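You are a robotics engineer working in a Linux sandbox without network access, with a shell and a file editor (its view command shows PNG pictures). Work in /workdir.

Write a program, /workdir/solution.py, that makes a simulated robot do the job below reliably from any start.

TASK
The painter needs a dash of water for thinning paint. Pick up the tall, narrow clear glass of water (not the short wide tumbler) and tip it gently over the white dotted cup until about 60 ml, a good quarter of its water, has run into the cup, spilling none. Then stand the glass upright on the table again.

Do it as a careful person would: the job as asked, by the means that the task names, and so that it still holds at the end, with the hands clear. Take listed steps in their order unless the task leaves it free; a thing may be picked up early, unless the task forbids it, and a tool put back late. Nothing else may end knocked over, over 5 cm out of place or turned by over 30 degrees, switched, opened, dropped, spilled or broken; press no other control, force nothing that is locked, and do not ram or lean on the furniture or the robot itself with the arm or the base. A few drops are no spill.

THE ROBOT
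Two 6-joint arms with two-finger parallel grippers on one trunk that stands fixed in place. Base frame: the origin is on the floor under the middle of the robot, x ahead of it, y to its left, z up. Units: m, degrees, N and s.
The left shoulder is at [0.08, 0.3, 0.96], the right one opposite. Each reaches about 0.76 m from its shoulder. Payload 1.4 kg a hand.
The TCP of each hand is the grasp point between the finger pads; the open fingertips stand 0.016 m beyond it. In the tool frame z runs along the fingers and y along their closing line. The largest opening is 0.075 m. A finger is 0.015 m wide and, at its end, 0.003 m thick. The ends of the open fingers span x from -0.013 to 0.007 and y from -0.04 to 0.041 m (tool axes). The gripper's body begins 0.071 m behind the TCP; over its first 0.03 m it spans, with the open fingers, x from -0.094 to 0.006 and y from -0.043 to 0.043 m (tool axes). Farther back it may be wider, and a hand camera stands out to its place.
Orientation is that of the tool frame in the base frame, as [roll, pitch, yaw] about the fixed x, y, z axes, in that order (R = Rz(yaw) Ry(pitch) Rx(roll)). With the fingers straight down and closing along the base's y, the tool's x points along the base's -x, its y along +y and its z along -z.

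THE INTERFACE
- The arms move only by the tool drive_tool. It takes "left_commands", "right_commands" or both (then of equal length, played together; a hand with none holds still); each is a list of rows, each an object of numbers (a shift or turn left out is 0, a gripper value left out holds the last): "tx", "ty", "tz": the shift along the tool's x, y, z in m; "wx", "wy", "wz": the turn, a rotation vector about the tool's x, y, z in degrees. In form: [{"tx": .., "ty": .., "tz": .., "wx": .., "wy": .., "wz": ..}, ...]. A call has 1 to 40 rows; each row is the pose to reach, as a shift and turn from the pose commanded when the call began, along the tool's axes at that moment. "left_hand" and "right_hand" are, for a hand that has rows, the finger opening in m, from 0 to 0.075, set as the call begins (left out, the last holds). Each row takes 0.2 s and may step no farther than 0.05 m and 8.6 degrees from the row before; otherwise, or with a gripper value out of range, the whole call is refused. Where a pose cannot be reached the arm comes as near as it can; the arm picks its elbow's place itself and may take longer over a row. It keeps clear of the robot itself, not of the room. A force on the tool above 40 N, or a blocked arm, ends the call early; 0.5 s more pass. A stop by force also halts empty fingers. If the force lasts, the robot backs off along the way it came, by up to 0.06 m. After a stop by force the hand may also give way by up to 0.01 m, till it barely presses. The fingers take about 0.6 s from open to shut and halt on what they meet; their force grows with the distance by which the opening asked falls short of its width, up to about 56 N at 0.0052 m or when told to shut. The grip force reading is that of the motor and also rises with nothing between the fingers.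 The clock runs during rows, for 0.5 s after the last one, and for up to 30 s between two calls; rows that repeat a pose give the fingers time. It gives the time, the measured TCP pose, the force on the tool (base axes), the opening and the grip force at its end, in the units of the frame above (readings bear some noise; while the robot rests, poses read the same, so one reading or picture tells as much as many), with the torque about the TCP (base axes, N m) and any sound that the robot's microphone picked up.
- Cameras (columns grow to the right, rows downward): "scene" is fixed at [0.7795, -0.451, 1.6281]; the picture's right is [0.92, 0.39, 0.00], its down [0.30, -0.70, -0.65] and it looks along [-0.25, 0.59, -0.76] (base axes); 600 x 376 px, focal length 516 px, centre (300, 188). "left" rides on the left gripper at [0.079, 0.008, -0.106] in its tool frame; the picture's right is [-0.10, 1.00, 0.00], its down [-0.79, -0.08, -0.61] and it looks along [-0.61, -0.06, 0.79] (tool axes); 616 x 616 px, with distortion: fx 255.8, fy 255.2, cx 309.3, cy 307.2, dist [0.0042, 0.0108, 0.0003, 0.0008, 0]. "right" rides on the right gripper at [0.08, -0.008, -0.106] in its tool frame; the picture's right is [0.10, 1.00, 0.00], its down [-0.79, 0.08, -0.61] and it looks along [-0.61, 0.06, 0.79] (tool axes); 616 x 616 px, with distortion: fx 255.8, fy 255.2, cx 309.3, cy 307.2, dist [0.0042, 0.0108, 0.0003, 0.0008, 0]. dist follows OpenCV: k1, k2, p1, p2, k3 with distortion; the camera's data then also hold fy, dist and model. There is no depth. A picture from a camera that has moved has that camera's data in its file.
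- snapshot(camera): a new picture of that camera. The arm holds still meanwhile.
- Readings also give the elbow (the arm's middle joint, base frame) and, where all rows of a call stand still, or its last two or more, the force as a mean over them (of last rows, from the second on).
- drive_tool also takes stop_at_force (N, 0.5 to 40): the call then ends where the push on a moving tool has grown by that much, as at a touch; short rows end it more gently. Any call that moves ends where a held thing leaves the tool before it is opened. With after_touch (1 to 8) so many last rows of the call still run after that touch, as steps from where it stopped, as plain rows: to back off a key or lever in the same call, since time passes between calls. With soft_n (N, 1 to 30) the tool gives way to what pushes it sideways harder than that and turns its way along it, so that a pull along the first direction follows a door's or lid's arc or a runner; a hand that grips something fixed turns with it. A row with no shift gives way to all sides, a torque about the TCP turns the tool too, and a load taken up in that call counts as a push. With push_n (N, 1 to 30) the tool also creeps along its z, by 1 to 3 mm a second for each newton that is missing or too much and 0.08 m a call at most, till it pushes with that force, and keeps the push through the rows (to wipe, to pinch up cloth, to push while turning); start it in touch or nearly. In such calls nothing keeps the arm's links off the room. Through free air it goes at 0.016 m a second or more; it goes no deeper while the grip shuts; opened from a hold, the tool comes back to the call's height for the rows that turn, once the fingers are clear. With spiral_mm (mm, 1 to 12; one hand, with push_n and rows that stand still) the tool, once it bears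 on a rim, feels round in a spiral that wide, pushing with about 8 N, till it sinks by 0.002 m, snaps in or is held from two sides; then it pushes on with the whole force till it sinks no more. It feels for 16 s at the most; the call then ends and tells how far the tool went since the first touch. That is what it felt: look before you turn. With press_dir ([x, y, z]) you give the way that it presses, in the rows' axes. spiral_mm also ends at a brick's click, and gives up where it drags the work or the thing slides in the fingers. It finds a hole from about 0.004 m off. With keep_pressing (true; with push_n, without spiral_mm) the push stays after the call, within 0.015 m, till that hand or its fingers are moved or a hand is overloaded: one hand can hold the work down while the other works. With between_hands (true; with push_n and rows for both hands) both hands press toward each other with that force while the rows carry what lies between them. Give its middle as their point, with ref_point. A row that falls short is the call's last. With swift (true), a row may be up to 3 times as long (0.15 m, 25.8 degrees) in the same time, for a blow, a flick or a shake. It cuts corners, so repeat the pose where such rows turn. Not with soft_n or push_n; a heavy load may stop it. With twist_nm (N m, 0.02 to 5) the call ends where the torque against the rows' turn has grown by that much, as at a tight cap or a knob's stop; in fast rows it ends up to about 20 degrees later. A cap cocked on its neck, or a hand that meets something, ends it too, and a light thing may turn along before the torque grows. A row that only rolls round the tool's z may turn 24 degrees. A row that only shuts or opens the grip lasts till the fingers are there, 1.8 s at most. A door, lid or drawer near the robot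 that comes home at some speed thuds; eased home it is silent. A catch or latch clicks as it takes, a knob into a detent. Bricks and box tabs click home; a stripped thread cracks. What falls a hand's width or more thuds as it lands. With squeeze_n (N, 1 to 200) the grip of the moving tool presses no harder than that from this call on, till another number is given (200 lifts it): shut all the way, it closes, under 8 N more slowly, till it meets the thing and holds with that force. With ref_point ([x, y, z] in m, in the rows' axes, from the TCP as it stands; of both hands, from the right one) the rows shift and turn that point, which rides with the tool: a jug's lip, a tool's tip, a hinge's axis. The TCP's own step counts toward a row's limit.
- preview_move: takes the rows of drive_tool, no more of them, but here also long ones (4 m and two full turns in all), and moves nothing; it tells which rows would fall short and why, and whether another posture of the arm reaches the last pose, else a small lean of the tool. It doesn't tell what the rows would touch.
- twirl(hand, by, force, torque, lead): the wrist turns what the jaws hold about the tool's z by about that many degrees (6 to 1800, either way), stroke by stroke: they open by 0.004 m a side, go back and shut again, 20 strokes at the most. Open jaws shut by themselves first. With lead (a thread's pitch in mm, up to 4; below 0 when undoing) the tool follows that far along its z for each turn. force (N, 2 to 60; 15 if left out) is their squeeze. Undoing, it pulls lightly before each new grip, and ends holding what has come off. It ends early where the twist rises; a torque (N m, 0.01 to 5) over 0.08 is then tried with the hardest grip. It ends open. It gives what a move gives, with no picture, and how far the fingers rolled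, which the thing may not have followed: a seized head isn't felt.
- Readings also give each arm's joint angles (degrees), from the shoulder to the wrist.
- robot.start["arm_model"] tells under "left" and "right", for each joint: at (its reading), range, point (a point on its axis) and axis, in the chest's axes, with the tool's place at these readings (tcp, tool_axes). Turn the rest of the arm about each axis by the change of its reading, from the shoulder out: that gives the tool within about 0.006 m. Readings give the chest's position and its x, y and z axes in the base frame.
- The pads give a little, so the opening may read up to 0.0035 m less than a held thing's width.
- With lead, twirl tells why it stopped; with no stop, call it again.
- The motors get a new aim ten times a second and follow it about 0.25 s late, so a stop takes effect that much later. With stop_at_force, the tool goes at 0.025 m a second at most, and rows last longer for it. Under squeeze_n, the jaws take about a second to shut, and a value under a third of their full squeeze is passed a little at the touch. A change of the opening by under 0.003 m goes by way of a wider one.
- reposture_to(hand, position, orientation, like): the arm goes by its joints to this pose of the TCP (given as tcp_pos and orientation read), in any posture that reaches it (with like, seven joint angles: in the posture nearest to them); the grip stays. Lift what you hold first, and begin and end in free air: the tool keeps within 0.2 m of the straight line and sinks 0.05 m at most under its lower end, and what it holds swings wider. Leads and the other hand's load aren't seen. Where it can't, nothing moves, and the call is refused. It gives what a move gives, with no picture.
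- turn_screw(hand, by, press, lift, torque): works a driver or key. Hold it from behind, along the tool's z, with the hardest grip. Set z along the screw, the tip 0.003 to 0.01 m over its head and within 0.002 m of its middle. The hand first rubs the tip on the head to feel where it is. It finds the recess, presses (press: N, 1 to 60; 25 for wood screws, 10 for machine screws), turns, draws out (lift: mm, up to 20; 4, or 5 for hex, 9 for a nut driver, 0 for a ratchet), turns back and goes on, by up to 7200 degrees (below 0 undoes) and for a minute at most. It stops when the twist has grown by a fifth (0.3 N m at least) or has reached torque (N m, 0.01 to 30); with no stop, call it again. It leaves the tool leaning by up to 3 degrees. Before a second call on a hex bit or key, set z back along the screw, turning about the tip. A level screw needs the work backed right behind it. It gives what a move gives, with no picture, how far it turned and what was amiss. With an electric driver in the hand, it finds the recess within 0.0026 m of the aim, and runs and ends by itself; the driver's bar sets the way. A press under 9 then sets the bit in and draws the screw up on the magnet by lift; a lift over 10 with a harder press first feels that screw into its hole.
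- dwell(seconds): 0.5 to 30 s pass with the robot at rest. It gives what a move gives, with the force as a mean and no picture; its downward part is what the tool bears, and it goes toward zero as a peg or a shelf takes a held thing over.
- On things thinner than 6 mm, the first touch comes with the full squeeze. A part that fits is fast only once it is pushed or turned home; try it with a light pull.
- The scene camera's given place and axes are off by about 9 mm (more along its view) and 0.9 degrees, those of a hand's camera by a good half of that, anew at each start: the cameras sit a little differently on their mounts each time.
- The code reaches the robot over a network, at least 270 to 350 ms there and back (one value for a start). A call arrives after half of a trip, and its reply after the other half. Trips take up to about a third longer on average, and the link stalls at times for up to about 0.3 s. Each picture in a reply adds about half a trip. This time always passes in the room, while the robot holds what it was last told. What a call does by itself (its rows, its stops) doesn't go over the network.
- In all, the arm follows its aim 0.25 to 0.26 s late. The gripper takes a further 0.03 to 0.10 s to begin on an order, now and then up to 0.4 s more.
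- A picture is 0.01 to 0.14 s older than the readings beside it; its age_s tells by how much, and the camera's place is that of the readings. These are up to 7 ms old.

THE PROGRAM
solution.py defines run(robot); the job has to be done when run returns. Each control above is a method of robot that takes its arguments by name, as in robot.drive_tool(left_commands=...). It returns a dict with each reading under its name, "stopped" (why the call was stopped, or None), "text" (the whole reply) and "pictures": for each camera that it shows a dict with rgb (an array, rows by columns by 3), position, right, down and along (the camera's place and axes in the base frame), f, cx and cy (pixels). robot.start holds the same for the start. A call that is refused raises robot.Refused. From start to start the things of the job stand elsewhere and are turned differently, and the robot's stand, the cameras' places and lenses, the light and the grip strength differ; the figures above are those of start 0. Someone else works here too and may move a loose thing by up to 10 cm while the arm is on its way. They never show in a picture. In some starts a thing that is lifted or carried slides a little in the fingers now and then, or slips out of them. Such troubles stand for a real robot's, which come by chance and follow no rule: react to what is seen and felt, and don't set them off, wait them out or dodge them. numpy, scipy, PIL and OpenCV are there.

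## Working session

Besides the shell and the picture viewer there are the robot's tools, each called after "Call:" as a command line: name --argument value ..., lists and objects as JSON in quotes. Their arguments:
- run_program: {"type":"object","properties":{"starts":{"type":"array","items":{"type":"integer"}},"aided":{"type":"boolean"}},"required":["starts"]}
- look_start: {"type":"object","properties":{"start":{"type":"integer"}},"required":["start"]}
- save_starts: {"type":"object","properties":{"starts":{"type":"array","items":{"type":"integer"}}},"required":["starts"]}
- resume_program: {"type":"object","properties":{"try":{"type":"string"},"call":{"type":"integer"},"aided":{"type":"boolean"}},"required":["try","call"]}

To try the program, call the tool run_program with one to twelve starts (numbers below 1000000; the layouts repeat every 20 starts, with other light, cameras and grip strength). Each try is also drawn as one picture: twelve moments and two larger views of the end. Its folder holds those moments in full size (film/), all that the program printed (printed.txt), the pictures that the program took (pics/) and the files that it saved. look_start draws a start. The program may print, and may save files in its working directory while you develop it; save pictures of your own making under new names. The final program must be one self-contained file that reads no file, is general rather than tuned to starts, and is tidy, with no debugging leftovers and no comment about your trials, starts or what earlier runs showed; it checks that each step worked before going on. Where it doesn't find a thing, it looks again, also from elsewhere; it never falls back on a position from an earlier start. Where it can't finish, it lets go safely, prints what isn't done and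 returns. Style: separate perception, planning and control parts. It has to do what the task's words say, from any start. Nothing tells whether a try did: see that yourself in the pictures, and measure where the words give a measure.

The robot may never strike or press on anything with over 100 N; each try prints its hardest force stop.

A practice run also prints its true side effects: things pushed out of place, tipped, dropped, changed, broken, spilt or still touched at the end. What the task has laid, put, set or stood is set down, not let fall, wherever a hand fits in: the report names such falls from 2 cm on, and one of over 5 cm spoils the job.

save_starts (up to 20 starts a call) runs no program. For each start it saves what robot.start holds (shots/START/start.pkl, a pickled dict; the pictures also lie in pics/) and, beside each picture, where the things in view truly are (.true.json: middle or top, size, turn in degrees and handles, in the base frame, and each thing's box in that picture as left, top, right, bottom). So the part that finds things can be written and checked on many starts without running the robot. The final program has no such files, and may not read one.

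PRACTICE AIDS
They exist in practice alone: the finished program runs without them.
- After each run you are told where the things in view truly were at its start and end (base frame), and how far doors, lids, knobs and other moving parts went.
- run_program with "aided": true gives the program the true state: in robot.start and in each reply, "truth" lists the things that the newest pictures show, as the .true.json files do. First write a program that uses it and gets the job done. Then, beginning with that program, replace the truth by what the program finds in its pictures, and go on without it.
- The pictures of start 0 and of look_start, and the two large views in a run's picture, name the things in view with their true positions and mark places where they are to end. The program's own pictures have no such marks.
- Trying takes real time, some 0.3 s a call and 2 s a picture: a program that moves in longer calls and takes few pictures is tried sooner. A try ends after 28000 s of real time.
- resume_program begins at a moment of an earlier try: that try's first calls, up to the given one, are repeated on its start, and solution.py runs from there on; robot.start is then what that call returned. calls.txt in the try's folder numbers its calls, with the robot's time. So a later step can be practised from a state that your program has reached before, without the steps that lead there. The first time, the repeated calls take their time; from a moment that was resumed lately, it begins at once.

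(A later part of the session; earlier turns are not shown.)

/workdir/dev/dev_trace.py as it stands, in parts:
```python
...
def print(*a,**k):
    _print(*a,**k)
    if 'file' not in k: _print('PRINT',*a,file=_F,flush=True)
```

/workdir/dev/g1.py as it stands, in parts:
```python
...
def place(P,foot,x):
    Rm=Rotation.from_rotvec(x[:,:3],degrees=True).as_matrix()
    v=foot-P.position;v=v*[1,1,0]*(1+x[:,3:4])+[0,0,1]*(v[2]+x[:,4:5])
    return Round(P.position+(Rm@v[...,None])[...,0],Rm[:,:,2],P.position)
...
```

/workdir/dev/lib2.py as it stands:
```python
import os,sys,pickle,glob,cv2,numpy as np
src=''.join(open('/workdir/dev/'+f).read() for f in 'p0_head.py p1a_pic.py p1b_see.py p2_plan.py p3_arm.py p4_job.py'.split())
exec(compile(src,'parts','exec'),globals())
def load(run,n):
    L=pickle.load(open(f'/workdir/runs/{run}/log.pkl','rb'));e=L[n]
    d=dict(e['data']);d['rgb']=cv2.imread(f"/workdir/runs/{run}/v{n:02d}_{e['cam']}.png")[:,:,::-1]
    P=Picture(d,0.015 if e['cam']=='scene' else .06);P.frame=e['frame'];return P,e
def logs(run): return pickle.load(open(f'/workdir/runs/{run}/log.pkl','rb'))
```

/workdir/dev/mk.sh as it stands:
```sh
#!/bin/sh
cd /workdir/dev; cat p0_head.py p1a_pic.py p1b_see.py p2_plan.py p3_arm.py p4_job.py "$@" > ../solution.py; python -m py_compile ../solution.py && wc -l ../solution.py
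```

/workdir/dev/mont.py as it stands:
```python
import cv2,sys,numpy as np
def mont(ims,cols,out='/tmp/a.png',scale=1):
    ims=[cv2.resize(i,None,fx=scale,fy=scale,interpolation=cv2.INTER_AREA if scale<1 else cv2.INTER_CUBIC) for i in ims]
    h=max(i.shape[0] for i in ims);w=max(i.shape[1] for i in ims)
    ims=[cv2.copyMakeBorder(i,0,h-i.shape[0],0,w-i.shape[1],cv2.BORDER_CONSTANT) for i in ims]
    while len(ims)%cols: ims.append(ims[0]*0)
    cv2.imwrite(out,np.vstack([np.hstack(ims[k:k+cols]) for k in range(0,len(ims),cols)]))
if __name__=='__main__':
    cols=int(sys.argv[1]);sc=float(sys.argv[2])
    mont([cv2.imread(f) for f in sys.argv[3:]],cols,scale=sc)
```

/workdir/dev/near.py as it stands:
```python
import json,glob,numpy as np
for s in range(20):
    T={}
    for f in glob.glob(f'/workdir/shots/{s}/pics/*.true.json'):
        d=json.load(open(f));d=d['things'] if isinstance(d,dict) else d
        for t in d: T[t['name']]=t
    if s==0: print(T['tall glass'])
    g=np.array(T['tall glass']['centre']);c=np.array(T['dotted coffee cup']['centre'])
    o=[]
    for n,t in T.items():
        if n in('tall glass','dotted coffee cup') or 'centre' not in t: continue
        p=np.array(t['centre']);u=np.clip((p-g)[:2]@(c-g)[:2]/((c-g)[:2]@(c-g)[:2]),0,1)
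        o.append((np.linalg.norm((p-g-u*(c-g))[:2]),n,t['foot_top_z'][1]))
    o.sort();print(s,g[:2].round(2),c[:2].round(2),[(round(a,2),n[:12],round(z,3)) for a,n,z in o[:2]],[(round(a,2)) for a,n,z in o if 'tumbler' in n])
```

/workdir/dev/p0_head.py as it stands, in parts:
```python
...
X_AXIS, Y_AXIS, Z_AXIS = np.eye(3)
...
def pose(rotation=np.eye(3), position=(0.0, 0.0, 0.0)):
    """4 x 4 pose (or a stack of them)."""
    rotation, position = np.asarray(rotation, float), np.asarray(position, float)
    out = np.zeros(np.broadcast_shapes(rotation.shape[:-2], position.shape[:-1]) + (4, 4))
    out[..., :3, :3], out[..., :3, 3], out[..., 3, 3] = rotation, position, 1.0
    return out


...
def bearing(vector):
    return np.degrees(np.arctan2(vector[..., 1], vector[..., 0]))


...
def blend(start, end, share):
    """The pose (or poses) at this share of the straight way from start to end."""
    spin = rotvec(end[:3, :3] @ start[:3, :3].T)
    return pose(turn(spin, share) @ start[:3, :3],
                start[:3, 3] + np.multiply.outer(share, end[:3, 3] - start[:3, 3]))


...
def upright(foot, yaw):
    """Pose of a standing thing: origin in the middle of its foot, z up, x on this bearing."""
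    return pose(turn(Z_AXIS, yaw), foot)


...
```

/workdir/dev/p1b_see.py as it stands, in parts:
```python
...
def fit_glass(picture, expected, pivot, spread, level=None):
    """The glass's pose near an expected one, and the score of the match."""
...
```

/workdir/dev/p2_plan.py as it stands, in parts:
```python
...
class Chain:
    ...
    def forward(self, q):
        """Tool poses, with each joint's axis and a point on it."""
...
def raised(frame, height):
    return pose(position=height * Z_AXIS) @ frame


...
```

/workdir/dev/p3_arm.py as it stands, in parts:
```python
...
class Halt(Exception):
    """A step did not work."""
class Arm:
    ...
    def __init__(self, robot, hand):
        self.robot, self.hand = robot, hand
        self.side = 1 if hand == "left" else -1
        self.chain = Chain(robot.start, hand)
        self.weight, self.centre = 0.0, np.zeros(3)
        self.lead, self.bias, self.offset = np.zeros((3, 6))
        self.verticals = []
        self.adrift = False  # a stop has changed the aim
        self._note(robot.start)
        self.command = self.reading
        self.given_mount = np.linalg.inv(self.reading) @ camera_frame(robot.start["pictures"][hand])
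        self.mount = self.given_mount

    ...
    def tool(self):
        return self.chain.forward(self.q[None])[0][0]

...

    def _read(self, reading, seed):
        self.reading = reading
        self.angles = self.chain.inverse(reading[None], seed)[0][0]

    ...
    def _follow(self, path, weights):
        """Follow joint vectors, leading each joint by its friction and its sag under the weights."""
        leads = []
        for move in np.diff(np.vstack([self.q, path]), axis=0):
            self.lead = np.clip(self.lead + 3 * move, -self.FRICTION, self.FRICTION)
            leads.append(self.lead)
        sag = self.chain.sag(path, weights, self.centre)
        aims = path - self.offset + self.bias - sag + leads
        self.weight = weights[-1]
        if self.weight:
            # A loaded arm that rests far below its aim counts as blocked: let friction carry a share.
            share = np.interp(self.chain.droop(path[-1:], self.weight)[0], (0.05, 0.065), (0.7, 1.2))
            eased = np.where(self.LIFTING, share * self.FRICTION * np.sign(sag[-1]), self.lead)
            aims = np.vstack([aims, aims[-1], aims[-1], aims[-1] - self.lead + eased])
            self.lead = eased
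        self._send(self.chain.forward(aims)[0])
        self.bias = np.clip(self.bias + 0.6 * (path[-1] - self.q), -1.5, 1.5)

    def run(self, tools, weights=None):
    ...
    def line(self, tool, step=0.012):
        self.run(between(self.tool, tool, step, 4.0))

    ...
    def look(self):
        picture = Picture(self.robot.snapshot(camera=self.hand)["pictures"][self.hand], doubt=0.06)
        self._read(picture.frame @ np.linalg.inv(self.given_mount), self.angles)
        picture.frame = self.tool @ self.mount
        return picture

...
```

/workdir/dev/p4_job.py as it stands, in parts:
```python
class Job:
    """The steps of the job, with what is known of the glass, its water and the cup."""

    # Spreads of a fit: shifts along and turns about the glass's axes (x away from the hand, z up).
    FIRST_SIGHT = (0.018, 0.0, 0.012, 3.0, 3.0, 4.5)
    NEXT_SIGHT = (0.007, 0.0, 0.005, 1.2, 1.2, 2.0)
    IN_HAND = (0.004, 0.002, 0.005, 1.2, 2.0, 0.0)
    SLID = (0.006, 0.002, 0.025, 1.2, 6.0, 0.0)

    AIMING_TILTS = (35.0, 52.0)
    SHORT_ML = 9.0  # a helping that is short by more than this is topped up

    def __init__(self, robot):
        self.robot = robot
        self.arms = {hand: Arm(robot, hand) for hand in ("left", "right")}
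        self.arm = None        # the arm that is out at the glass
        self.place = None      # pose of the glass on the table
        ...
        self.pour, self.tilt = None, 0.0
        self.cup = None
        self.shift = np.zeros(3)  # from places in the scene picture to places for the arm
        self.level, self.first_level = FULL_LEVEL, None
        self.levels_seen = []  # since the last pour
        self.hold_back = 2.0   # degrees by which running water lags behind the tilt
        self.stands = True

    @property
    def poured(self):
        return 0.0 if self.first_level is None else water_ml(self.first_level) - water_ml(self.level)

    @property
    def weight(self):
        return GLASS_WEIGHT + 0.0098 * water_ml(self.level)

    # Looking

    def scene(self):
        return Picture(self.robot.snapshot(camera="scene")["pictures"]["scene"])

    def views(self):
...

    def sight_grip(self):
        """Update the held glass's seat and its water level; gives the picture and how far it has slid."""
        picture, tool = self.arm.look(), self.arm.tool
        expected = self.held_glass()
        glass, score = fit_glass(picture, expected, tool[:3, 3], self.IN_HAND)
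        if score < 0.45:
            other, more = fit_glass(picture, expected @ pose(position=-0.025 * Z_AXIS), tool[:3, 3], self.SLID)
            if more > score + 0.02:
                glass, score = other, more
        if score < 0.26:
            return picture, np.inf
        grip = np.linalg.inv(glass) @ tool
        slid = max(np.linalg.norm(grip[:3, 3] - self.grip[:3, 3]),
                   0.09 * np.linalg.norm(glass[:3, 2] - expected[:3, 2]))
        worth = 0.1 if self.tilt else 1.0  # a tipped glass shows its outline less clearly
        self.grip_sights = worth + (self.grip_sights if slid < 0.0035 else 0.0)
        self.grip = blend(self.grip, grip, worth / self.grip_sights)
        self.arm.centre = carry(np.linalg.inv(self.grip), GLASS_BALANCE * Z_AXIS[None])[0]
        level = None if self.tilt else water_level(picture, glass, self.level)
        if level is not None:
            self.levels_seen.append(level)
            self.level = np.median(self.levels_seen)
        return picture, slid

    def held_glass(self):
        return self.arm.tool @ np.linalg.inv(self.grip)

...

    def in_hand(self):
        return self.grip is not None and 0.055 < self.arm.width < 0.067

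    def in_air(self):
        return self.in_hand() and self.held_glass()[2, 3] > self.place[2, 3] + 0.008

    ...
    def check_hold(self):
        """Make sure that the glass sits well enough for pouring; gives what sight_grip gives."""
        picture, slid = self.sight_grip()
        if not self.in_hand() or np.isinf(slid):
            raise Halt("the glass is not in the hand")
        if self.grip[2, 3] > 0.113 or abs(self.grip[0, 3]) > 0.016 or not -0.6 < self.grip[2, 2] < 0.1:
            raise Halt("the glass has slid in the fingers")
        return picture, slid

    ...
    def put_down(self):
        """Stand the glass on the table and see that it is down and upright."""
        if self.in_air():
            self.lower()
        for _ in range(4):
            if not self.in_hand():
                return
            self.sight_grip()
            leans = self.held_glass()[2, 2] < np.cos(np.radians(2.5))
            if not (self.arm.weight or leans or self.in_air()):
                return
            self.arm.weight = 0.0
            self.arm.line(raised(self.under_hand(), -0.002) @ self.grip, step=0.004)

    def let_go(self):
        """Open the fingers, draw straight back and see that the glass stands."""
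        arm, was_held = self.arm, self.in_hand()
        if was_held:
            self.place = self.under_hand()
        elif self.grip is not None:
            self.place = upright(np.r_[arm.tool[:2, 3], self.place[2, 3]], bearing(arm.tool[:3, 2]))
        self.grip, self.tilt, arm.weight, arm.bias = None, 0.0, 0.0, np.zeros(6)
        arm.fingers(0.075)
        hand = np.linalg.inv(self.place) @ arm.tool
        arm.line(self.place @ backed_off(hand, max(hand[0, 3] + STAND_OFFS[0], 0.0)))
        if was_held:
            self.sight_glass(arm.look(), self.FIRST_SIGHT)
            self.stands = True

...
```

```bash
cd /workdir; sed -i "s/t\['foot_top_z'\]\[1\]/t.get('foot_top_z',[0,0])[1]/" dev/near.py; python dev/near.py | sed 's/np.float64//g' | cut -c1-160
```

```text
{'name': 'tall glass', 'centre': [0.728, -0.018, 0.835], 'size': [0.064, 0.062, 0.15], 'yaw': -131.0, 'tilt': 0, 'foot_top_z': [0.76, 0.91], 'box': [115, 435, 1
0 [ 0.73 -0.02] [0.61 0.14] [((0.17), 'daisy sketch', 0), ((0.22), 'plum paint m', 0.774)] []
1 [0.59 0.04] [0.6  0.16] [((0.18), 'pink marker ', 0.776), ((0.2), 'daisy sketch', 0)] []
2 [ 0.52 -0.05] [0.54 0.25] [((0.19), 'daisy sketch', 0), ((0.21), 'plum paint m', 0.774)] []
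3 [ 0.53 -0.15] [0.54 0.15] [((0.17), 'daisy sketch', 0), ((0.21), 'eraser', 0.772)] []
4 [ 0.55 -0.03] [0.61 0.21] [((0.15), 'plum paint m', 0.774), ((0.15), 'white paint ', 0.774)] []
5 [0.54 0.02] [0.59 0.15] [((0.19), 'pink marker ', 0.776), ((0.21), 'pink paint m', 0.773)] []
6 [0.65 0.08] [0.63 0.2 ] [((0.21), 'stained back', 0), ((0.23), 'daisy sketch', 0)] []
7 [ 0.56 -0.02] [0.59 0.21] [((0.21), 'daisy sketch', 0), ((0.23), 'plum paint m', 0.774)] []
8 [0.71 0.03] [0.58 0.21] [((0.16), 'daisy sketch', 0), ((0.16), 'pink marker ', 0.776)] []
9 [ 0.56 -0.08] [0.54 0.16] [((0.13), 'daisy sketch', 0), ((0.18), 'plum paint m', 0.774)] []
10 [ 0.68 -0.05] [0.66 0.16] [((0.14), 'daisy sketch', 0), ((0.17), 'plum paint m', 0.774)] []
11 [ 0.53 -0.07] [0.56 0.08] [((0.19), 'daisy sketch', 0), ((0.24), 'pink marker ', 0.776)] []
12 [ 0.53 -0.1 ] [0.55 0.07] [((0.19), 'daisy sketch', 0), ((0.24), 'eraser', 0.772)] []
13 [ 0.58 -0.1 ] [0.61 0.07] [((0.18), 'daisy sketch', 0), ((0.24), 'eraser', 0.772)] []
14 [ 0.7 -0.1] [0.6  0.04] [((0.14), 'daisy sketch', 0), ((0.19), 'pink marker ', 0.776)] []
15 [ 0.62 -0.2 ] [0.63 0.01] [((0.11), 'daisy sketch', 0), ((0.15), 'eraser', 0.772)] []
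16 [ 0.66 -0.02] [0.56 0.13] [((0.18), 'daisy sketch', 0), ((0.26), 'eraser', 0.772)] []
17 [ 0.56 -0.09] [0.56 0.07] [((0.19), 'daisy sketch', 0), ((0.22), 'pink marker ', 0.776)] []
18 [0.75 0.03] [0.6  0.25] [((0.16), 'daisy sketch', 0), ((0.2), 'plum paint m', 0.774)] []
19 [ 0.62 -0.04] [0.57 0.23] [((0.16), 'daisy sketch', 0), ((0.18), 'plum paint m', 0.774)] []
```

```bash
cd /workdir; cat > dev/tl1.py <<'E'
# tilted looks: full fit against constrained fit
exec(open('/workdir/dev/lib2.py').read())
for run in sys.argv[1:]:
    for e in logs(run):
        if e['cam']=='scene' or e['grip'] is None or not e['tilt']: continue
        P,e=load(run,e['n']);tool=e['tool'];ex=tool@np.linalg.inv(e['grip']);o=[]
        for sp in ((0.004,0.002,0.005,1.2,2.0,0),(0.0012,0,0.005,0,2.5,0),(0.0003,0,0.0003,0,.1,0)):
            g,s=fit_glass(P,ex,tool[:3,3],sp);d=np.linalg.inv(ex)@g
            o.append(f"s{s:.2f} d{np.round((d[:3]@(0,0,.08,1)-(0,0,.08))*1000,1)} l{np.degrees(d[:2,2]).round(1)}")
        print(run[4:],e['n'],round(e['tilt']),' | '.join(o[:2]),o[2][:5],flush=True)
E
python dev/tl1.py 015_start{41,47,49,51,52,53} 014_start{30,42,43,45,46} | sed 's/  */ /g'
```

```text
start41 13 35 s0.50 d[ 0.7 -0.2 -0.3] l[-0.8 -1. ] | s0.49 d[ 0.3 -0. -0. ] l[ 0.1 -0. ] s0.49
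start41 14 52 s0.50 d[ 1.4 0.2 -0.8] l[-1.4 -1. ] | s0.47 d[ 0.4 0. -0.1] l[ 0. -0.] s0.47
start47 22 35 s0.56 d[-0. 0.1 0.1] l[0. 0.1] | s0.56 d[-0. 0. 0.1] l[ 0. -0.] s0.56
start47 23 52 s0.53 d[-0.3 -0. 0.3] l[ 0.1 -0.1] | s0.52 d[-0.2 0. 0.2] l[-0. 0.] s0.52
start49 22 35 s0.50 d[-0.2 0.1 0.3] l[0.3 0.2] | s0.50 d[-0.2 0. 0.3] l[0.1 0. ] s0.50
start49 23 52 s0.48 d[-0.1 -0.1 0.3] l[ 0.3 -0. ] | s0.48 d[-0.2 0. 0.4] l[0.3 0. ] s0.48
start51 11 35 s0.53 d[ 0.8 -0. 0. ] l[0.3 0. ] | s0.53 d[ 0.9 -0. -0. ] l[ 0.3 -0. ] s0.52
start51 12 52 s0.48 d[ 5.5 2.1 -2.3] l[-1.7 -0.5] | s0.46 d[ 1.2 -0. -0.4] l[ 0.2 -0. ] s0.44
start52 11 35 s0.55 d[ 0.1 0.2 -0.1] l[-0.3 0. ] | s0.53 d[-0. -0. 0.] l[-0.2 -0. ] s0.53
start52 12 52 s0.48 d[-0.4 0.1 0.3] l[0.7 0.4] | s0.47 d[-0.1 -0. 0.1] l[ 0.3 -0. ] s0.47
start53 21 35 s0.49 d[-0.8 0.2 -0.4] l[-0.4 0.3] | s0.48 d[-0.7 0. -0.5] l[-0.4 -0. ] s0.47
start53 22 52 s0.46 d[-1.1 0.1 -0.3] l[-0.7 0.3] | s0.46 d[-0.9 -0. -0.4] l[-0.8 0. ] s0.44
start30 11 35 s0.40 d[-0.1 0.1 -2.5] l[-1.2 -0. ] | s0.39 d[-0.1 0. -2.6] l[-1.2 -0. ] s0.34
start30 12 52 s0.38 d[-0.2 0.1 -2.5] l[-1.1 0. ] | s0.38 d[-0.1 -0. -2.6] l[-1.2 -0. ] s0.32
start42 11 35 s0.47 d[-1.4 0.1 -4.2] l[-2.6 -0.2] | s0.45 d[-1.3 -0. -4.3] l[-2.7 0. ] s0.25
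start42 12 52 s0.46 d[-1.4 -0. -4.1] l[-2.5 -0.2] | s0.44 d[-1.3 -0. -4.2] l[-2.7 0. ] s0.24
start43 11 35 s0.48 d[-1. 0.2 0.3] l[-0.3 0.2] | s0.47 d[-0.9 0. 0.3] l[-0.2 -0. ] s0.46
start43 12 52 s0.45 d[-0.5 0.3 -0. ] l[-1.9 -0.4] | s0.44 d[-1. 0. 0.3] l[-0.8 -0. ] s0.42
start45 11 35 s0.50 d[-0.3 0.1 0.2] l[-0.2 0.1] | s0.50 d[-0.2 -0. 0.2] l[-0.1 0. ] s0.50
start45 12 52 s0.46 d[ 0.1 0.3 -0.1] l[-1.1 -0.1] | s0.45 d[ 0.3 0. -0.2] l[-0.8 -0. ] s0.45
start46 11 35 s0.44 d[-0.4 -0. -0.2] l[-0.5 -0.2] | s0.44 d[-0.3 -0. -0.2] l[-0.5 -0. ] s0.43
start46 12 52 s0.38 d[-0.5 0. 0.2] l[ 0.3 -0. ] | s0.38 d[-0.4 0. 0.2] l[0.3 0. ] s0.38
```

```bash
cd /workdir; python - <<'E'
import json,glob,numpy as np,collections
N=collections.defaultdict(list)
for s in range(20):
    for f in glob.glob(f'/workdir/shots/{s}/pics/*.true.json'):
        d=json.load(open(f));d=d['things'] if isinstance(d,dict) else d
        for t in d:
            if 'centre' in t: N[t['name']].append(t['centre']+[t.get('foot_top_z',[0,0])[1]])
for n,v in N.items():
    v=np.array(v)
    if v[:,3].max()>.79: print(n,len(v),v.min(0).round(2),v.max(0).round(2))
E
python - <<'E'
import re
p='/workdir/dev/p3_arm.py';s=open(p).read()
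s=s.replace('''        self.command = self.reading
        self.given_mount''','''        self.command = self.goal = self.reading
        self.given_mount''')
s=s.replace('''    def _read(self, reading, seed):''','''    @property
    def propped(self):
        """Whether the tool has ended well above its goal, as when the table bears what it holds."""
        return self.tool[2, 3] > self.goal[2, 3] + 0.013

    def _read(self, reading, seed):''')
s=s.replace('''        self.weight = weights[-1]
        if self.weight:''','''        self.weight, self.goal = weights[-1], self.chain.forward(path[-1:])[0][0]
        if self.weight:''')
s=s.replace('''        self.bias = np.clip(self.bias + 0.6 * (path[-1] - self.q), -1.5, 1.5)
''','''        if not self.propped:
            self.bias = np.clip(self.bias + 0.6 * (path[-1] - self.q), -1.5, 1.5)
''')
open(p,'w').write(s)
p='/workdir/dev/p4_job.py';s=open(p).read()
s=s.replace('''    SLID = (0.006, 0.002, 0.025, 1.2, 6.0, 0.0)
''','''    TIPPED = (0.0012, 0.0, 0.005, 0.0, 2.5, 0.0)
    SLID = (0.006, 0.002, 0.025, 1.2, 6.0, 0.0)
    LEFT_STANDING = (0.010, 0.002, 0.004, 1.2, 5.0, 0.0)
''')
a=s.index('    def sight_grip(self):');b=s.index('        self.grip = blend(')
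s=s[:a]+'''    def find_in_hand(self, picture):
        """The pose of the glass between the fingers, and whether it was seen there."""
        expected, pivot = self.held_glass(), self.arm.tool[:3, 3]
        stands = self.arm.propped and not self.tilt
        glass, score = fit_glass(picture, expected, pivot, self.TIPPED if self.tilt else self.IN_HAND)
        guesses = [(expected @ pose(position=-0.025 * Z_AXIS), self.SLID)]
        guesses += [(self.under_fingers(), self.LEFT_STANDING)] * stands
        for guess, spread in guesses if score < 0.45 else ():
            other, more = fit_glass(picture, guess, pivot, spread)
            if more > score + 0.04:
                glass, score = other, more
        if score > 0.26:
            return glass, True
        return self.under_fingers() if stands else expected, False

    def sight_grip(self):
        """Update the held glass's seat and its water level; gives the picture and how far it has slid."""
        picture = self.arm.look()
        glass, seen = self.find_in_hand(picture)
        grip = np.linalg.inv(glass) @ self.arm.tool
        if not seen:
            self.grip = grip
            return picture, np.inf
        slid = max(np.linalg.norm(grip[:3, 3] - self.grip[:3, 3]),
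                   0.09 * np.linalg.norm(grip[2, :3] - self.grip[2, :3]))
        worth = 0.1 if self.tilt else 1.0  # a tipped glass shows its outline less clearly
        self.grip_sights = worth + (self.grip_sights if slid < 0.0022 else 0.0)
'''+s[b:]
s=s.replace('''    def in_hand(self):''','''    def under_fingers(self):
        """The place on the table under the fingertips."""
        tool = self.arm.tool
        return upright(np.r_[tool[:2, 3], self.place[2, 3]], bearing(tool[:3, 2]))

    def in_hand(self):''')
s=s.replace('''        if not self.in_hand() or np.isinf(slid):
            raise Halt("the glass is not in the hand")
        if self.grip[2, 3] > 0.113 or abs(self.grip[0, 3]) > 0.016 or not -0.6 < self.grip[2, 2] < 0.1:
            raise Halt("the glass has slid in the fingers")
''','''        if not self.in_hand():
            raise Halt("the glass is not in the hand")
        if self.grip[2, 3] > 0.113 or abs(self.grip[0, 3]) > 0.016 or not -0.6 < self.grip[2, 2] < 0.1:
            raise Halt("the glass has slid in the fingers")
        if np.isinf(slid):
            raise Halt("the glass is not seen in the hand")
''')
s=s.replace('''            leans = self.held_glass()[2, 2] < np.cos(np.radians(2.5))
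            if not (self.arm.weight or leans or self.in_air()):
                return
''','''            leans = self.held_glass()[2, 2] < np.cos(np.radians(4.0))
            if not (leans or self.in_air() or self.arm.weight and not self.arm.propped):
                return
''')
s=s.replace('''        elif self.grip is not None:
            self.place = upright(np.r_[arm.tool[:2, 3], self.place[2, 3]], bearing(arm.tool[:3, 2]))
        self.grip, self.tilt, arm.weight, arm.bias = None, 0.0, 0.0, np.zeros(6)
''','''        elif self.grip is not None:
            self.place = self.under_fingers()
        self.grip, self.tilt, arm.weight, arm.bias = None, 0.0, 0.0, np.zeros(6)
        if arm.width < 0.055:  # shut fingers may have slid off the rim and into the glass's mouth
            arm.line(raised(arm.tool, 0.03))
''')
open(p,'w').write(s)
E
cat > dev/tl2.py <<'E'
exec(open('/workdir/dev/lib2.py').read())
for a in sys.argv[1:]:
    run,n=a.split(':');P,e=load(run,int(n));tool=e['tool']
    ex=upright(np.r_[tool[:2,3],e['place'][2,3]],bearing(tool[:3,2]))
    for lv in (None,.0966):
        g,s=fit_glass(P,ex,tool[:3,3],Job.LEFT_STANDING,lv);d=np.linalg.inv(ex)@g
        print(a,lv,f"s{s:.2f} d{np.round((d[:3]@(0,0,.08,1)-(0,0,.08))*1000,1)} l{np.degrees(d[:2,2]).round(1)}",e['truth']['tall glass']['tilt'],(np.linalg.inv(g)@tool)[:3,3].round(3))
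E
python dev/tl2.py 015_start47:{7,8,9} 015_start49:{7,8,9}
```

```text
tall glass 60 [ 0.52 -0.2   0.84  0.91] [0.75 0.08 0.84 0.91]
dotted coffee cup 60 [0.54 0.01 0.8  0.84] [0.66 0.25 0.8  0.84]
015_start47:7 None s0.25 d[-20.2   0.    1.7] l[-1.  -0.1] 1 [0.021 0.    0.147]
015_start47:7 0.0966 s0.28 d[-21.6   0.6   2. ] l[ 0.4 -0.7] 1 [0.021 0.    0.148]
015_start47:8 None s0.26 d[-21.4   0.6   0.2] l[-0.1 -0.8] 0 [0.022 0.    0.148]
015_start47:8 0.0966 s0.29 d[-21.6   0.6   0.4] l[ 0.2 -0.6] 0 [0.021 0.    0.148]
015_start47:9 None s0.26 d[-29.1   2.2   3.6] l[ 5.8 -2.1] 7 [0.022 0.    0.151]
015_start47:9 0.0966 s0.27 d[-27.1   1.1   3. ] l[ 3.6 -0.8] 7 [ 0.023 -0.     0.151]
015_start49:7 None s0.29 d[-15.1   1.2   0.7] l[-2.1 -1. ] 2 [ 0.018 -0.     0.146]
015_start49:7 0.0966 s0.31 d[-15.4   1.2   1.6] l[-1.1 -1. ] 2 [ 0.017 -0.     0.145]
015_start49:8 None s0.29 d[-15.1   1.2   0.9] l[-1.9 -1. ] 2 [0.017 0.    0.146]
015_start49:8 0.0966 s0.31 d[-15.4   1.2   1.6] l[-1.1 -1. ] 2 [ 0.017 -0.     0.145]
015_start49:9 None s0.30 d[-17.9  -0.2  -0.1] l[0.7 0. ] 1 [0.017 0.    0.146]
015_start49:9 0.0966 s0.33 d[-17.9  -0.2  -0. ] l[0.9 0.1] 1 [0.017 0.    0.146]
```

```bash
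cd /workdir; python - <<'E'
import json,glob,numpy as np,collections
N=collections.Counter()
for s in range(20):
    for f in glob.glob(f'/workdir/shots/{s}/pics/*.true.json'):
        d=json.load(open(f));d=d['things'] if isinstance(d,dict) else d
        for t in d: N[t['name']]+=1
print(dict(N))
E
python dev/mont.py 3 0.7 shots/15/pics/000_scene.png shots/15/pics/000_right.png shots/15/pics/000_left.png
```

```text
{'tall glass': 60, 'dotted coffee cup': 60, 'painting table': 51, 'title card': 57, 'eraser': 60, 'daisy sketch card': 60, 'plum paint marker': 57, 'ink pad': 54, 'white paint marker': 57, 'plum marker cap': 45, 'blank watercolour card': 42, 'stained backing sheet': 45, 'pink marker cap': 36, 'drawing pencil': 36, 'dark blue marker cap': 27, 'flower painting': 12, 'pink paint marker': 6, 'white marker cap': 39, 'dark blue paint marker': 3}
```

View /tmp/a.png

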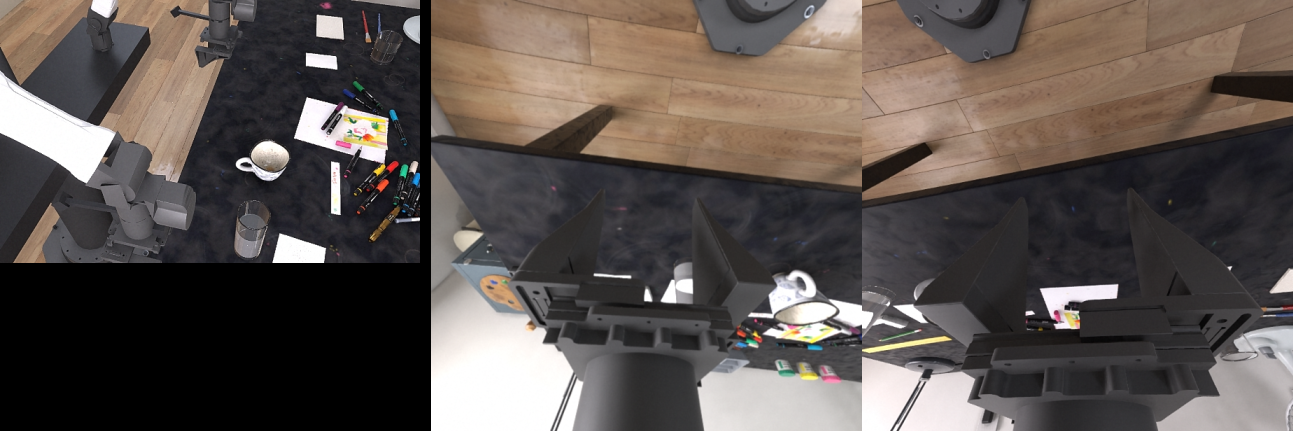

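```bash
cd /workdir; python - <<'E'
p='/workdir/dev/p4_job.py';s=open(p).read()
s=s.replace("LEFT_STANDING = (0.010, 0.002, 0.004, 1.2, 5.0, 0.0)","LEFT_STANDING = (0.015, 0.002, 0.004, 1.2, 5.0, 0.0)")
open(p,'w').write(s)
E
dev/mk.sh dev_trace.py; python -c "import solution"; rm -f trace.txt
```

```text
1250 ../solution.py
```

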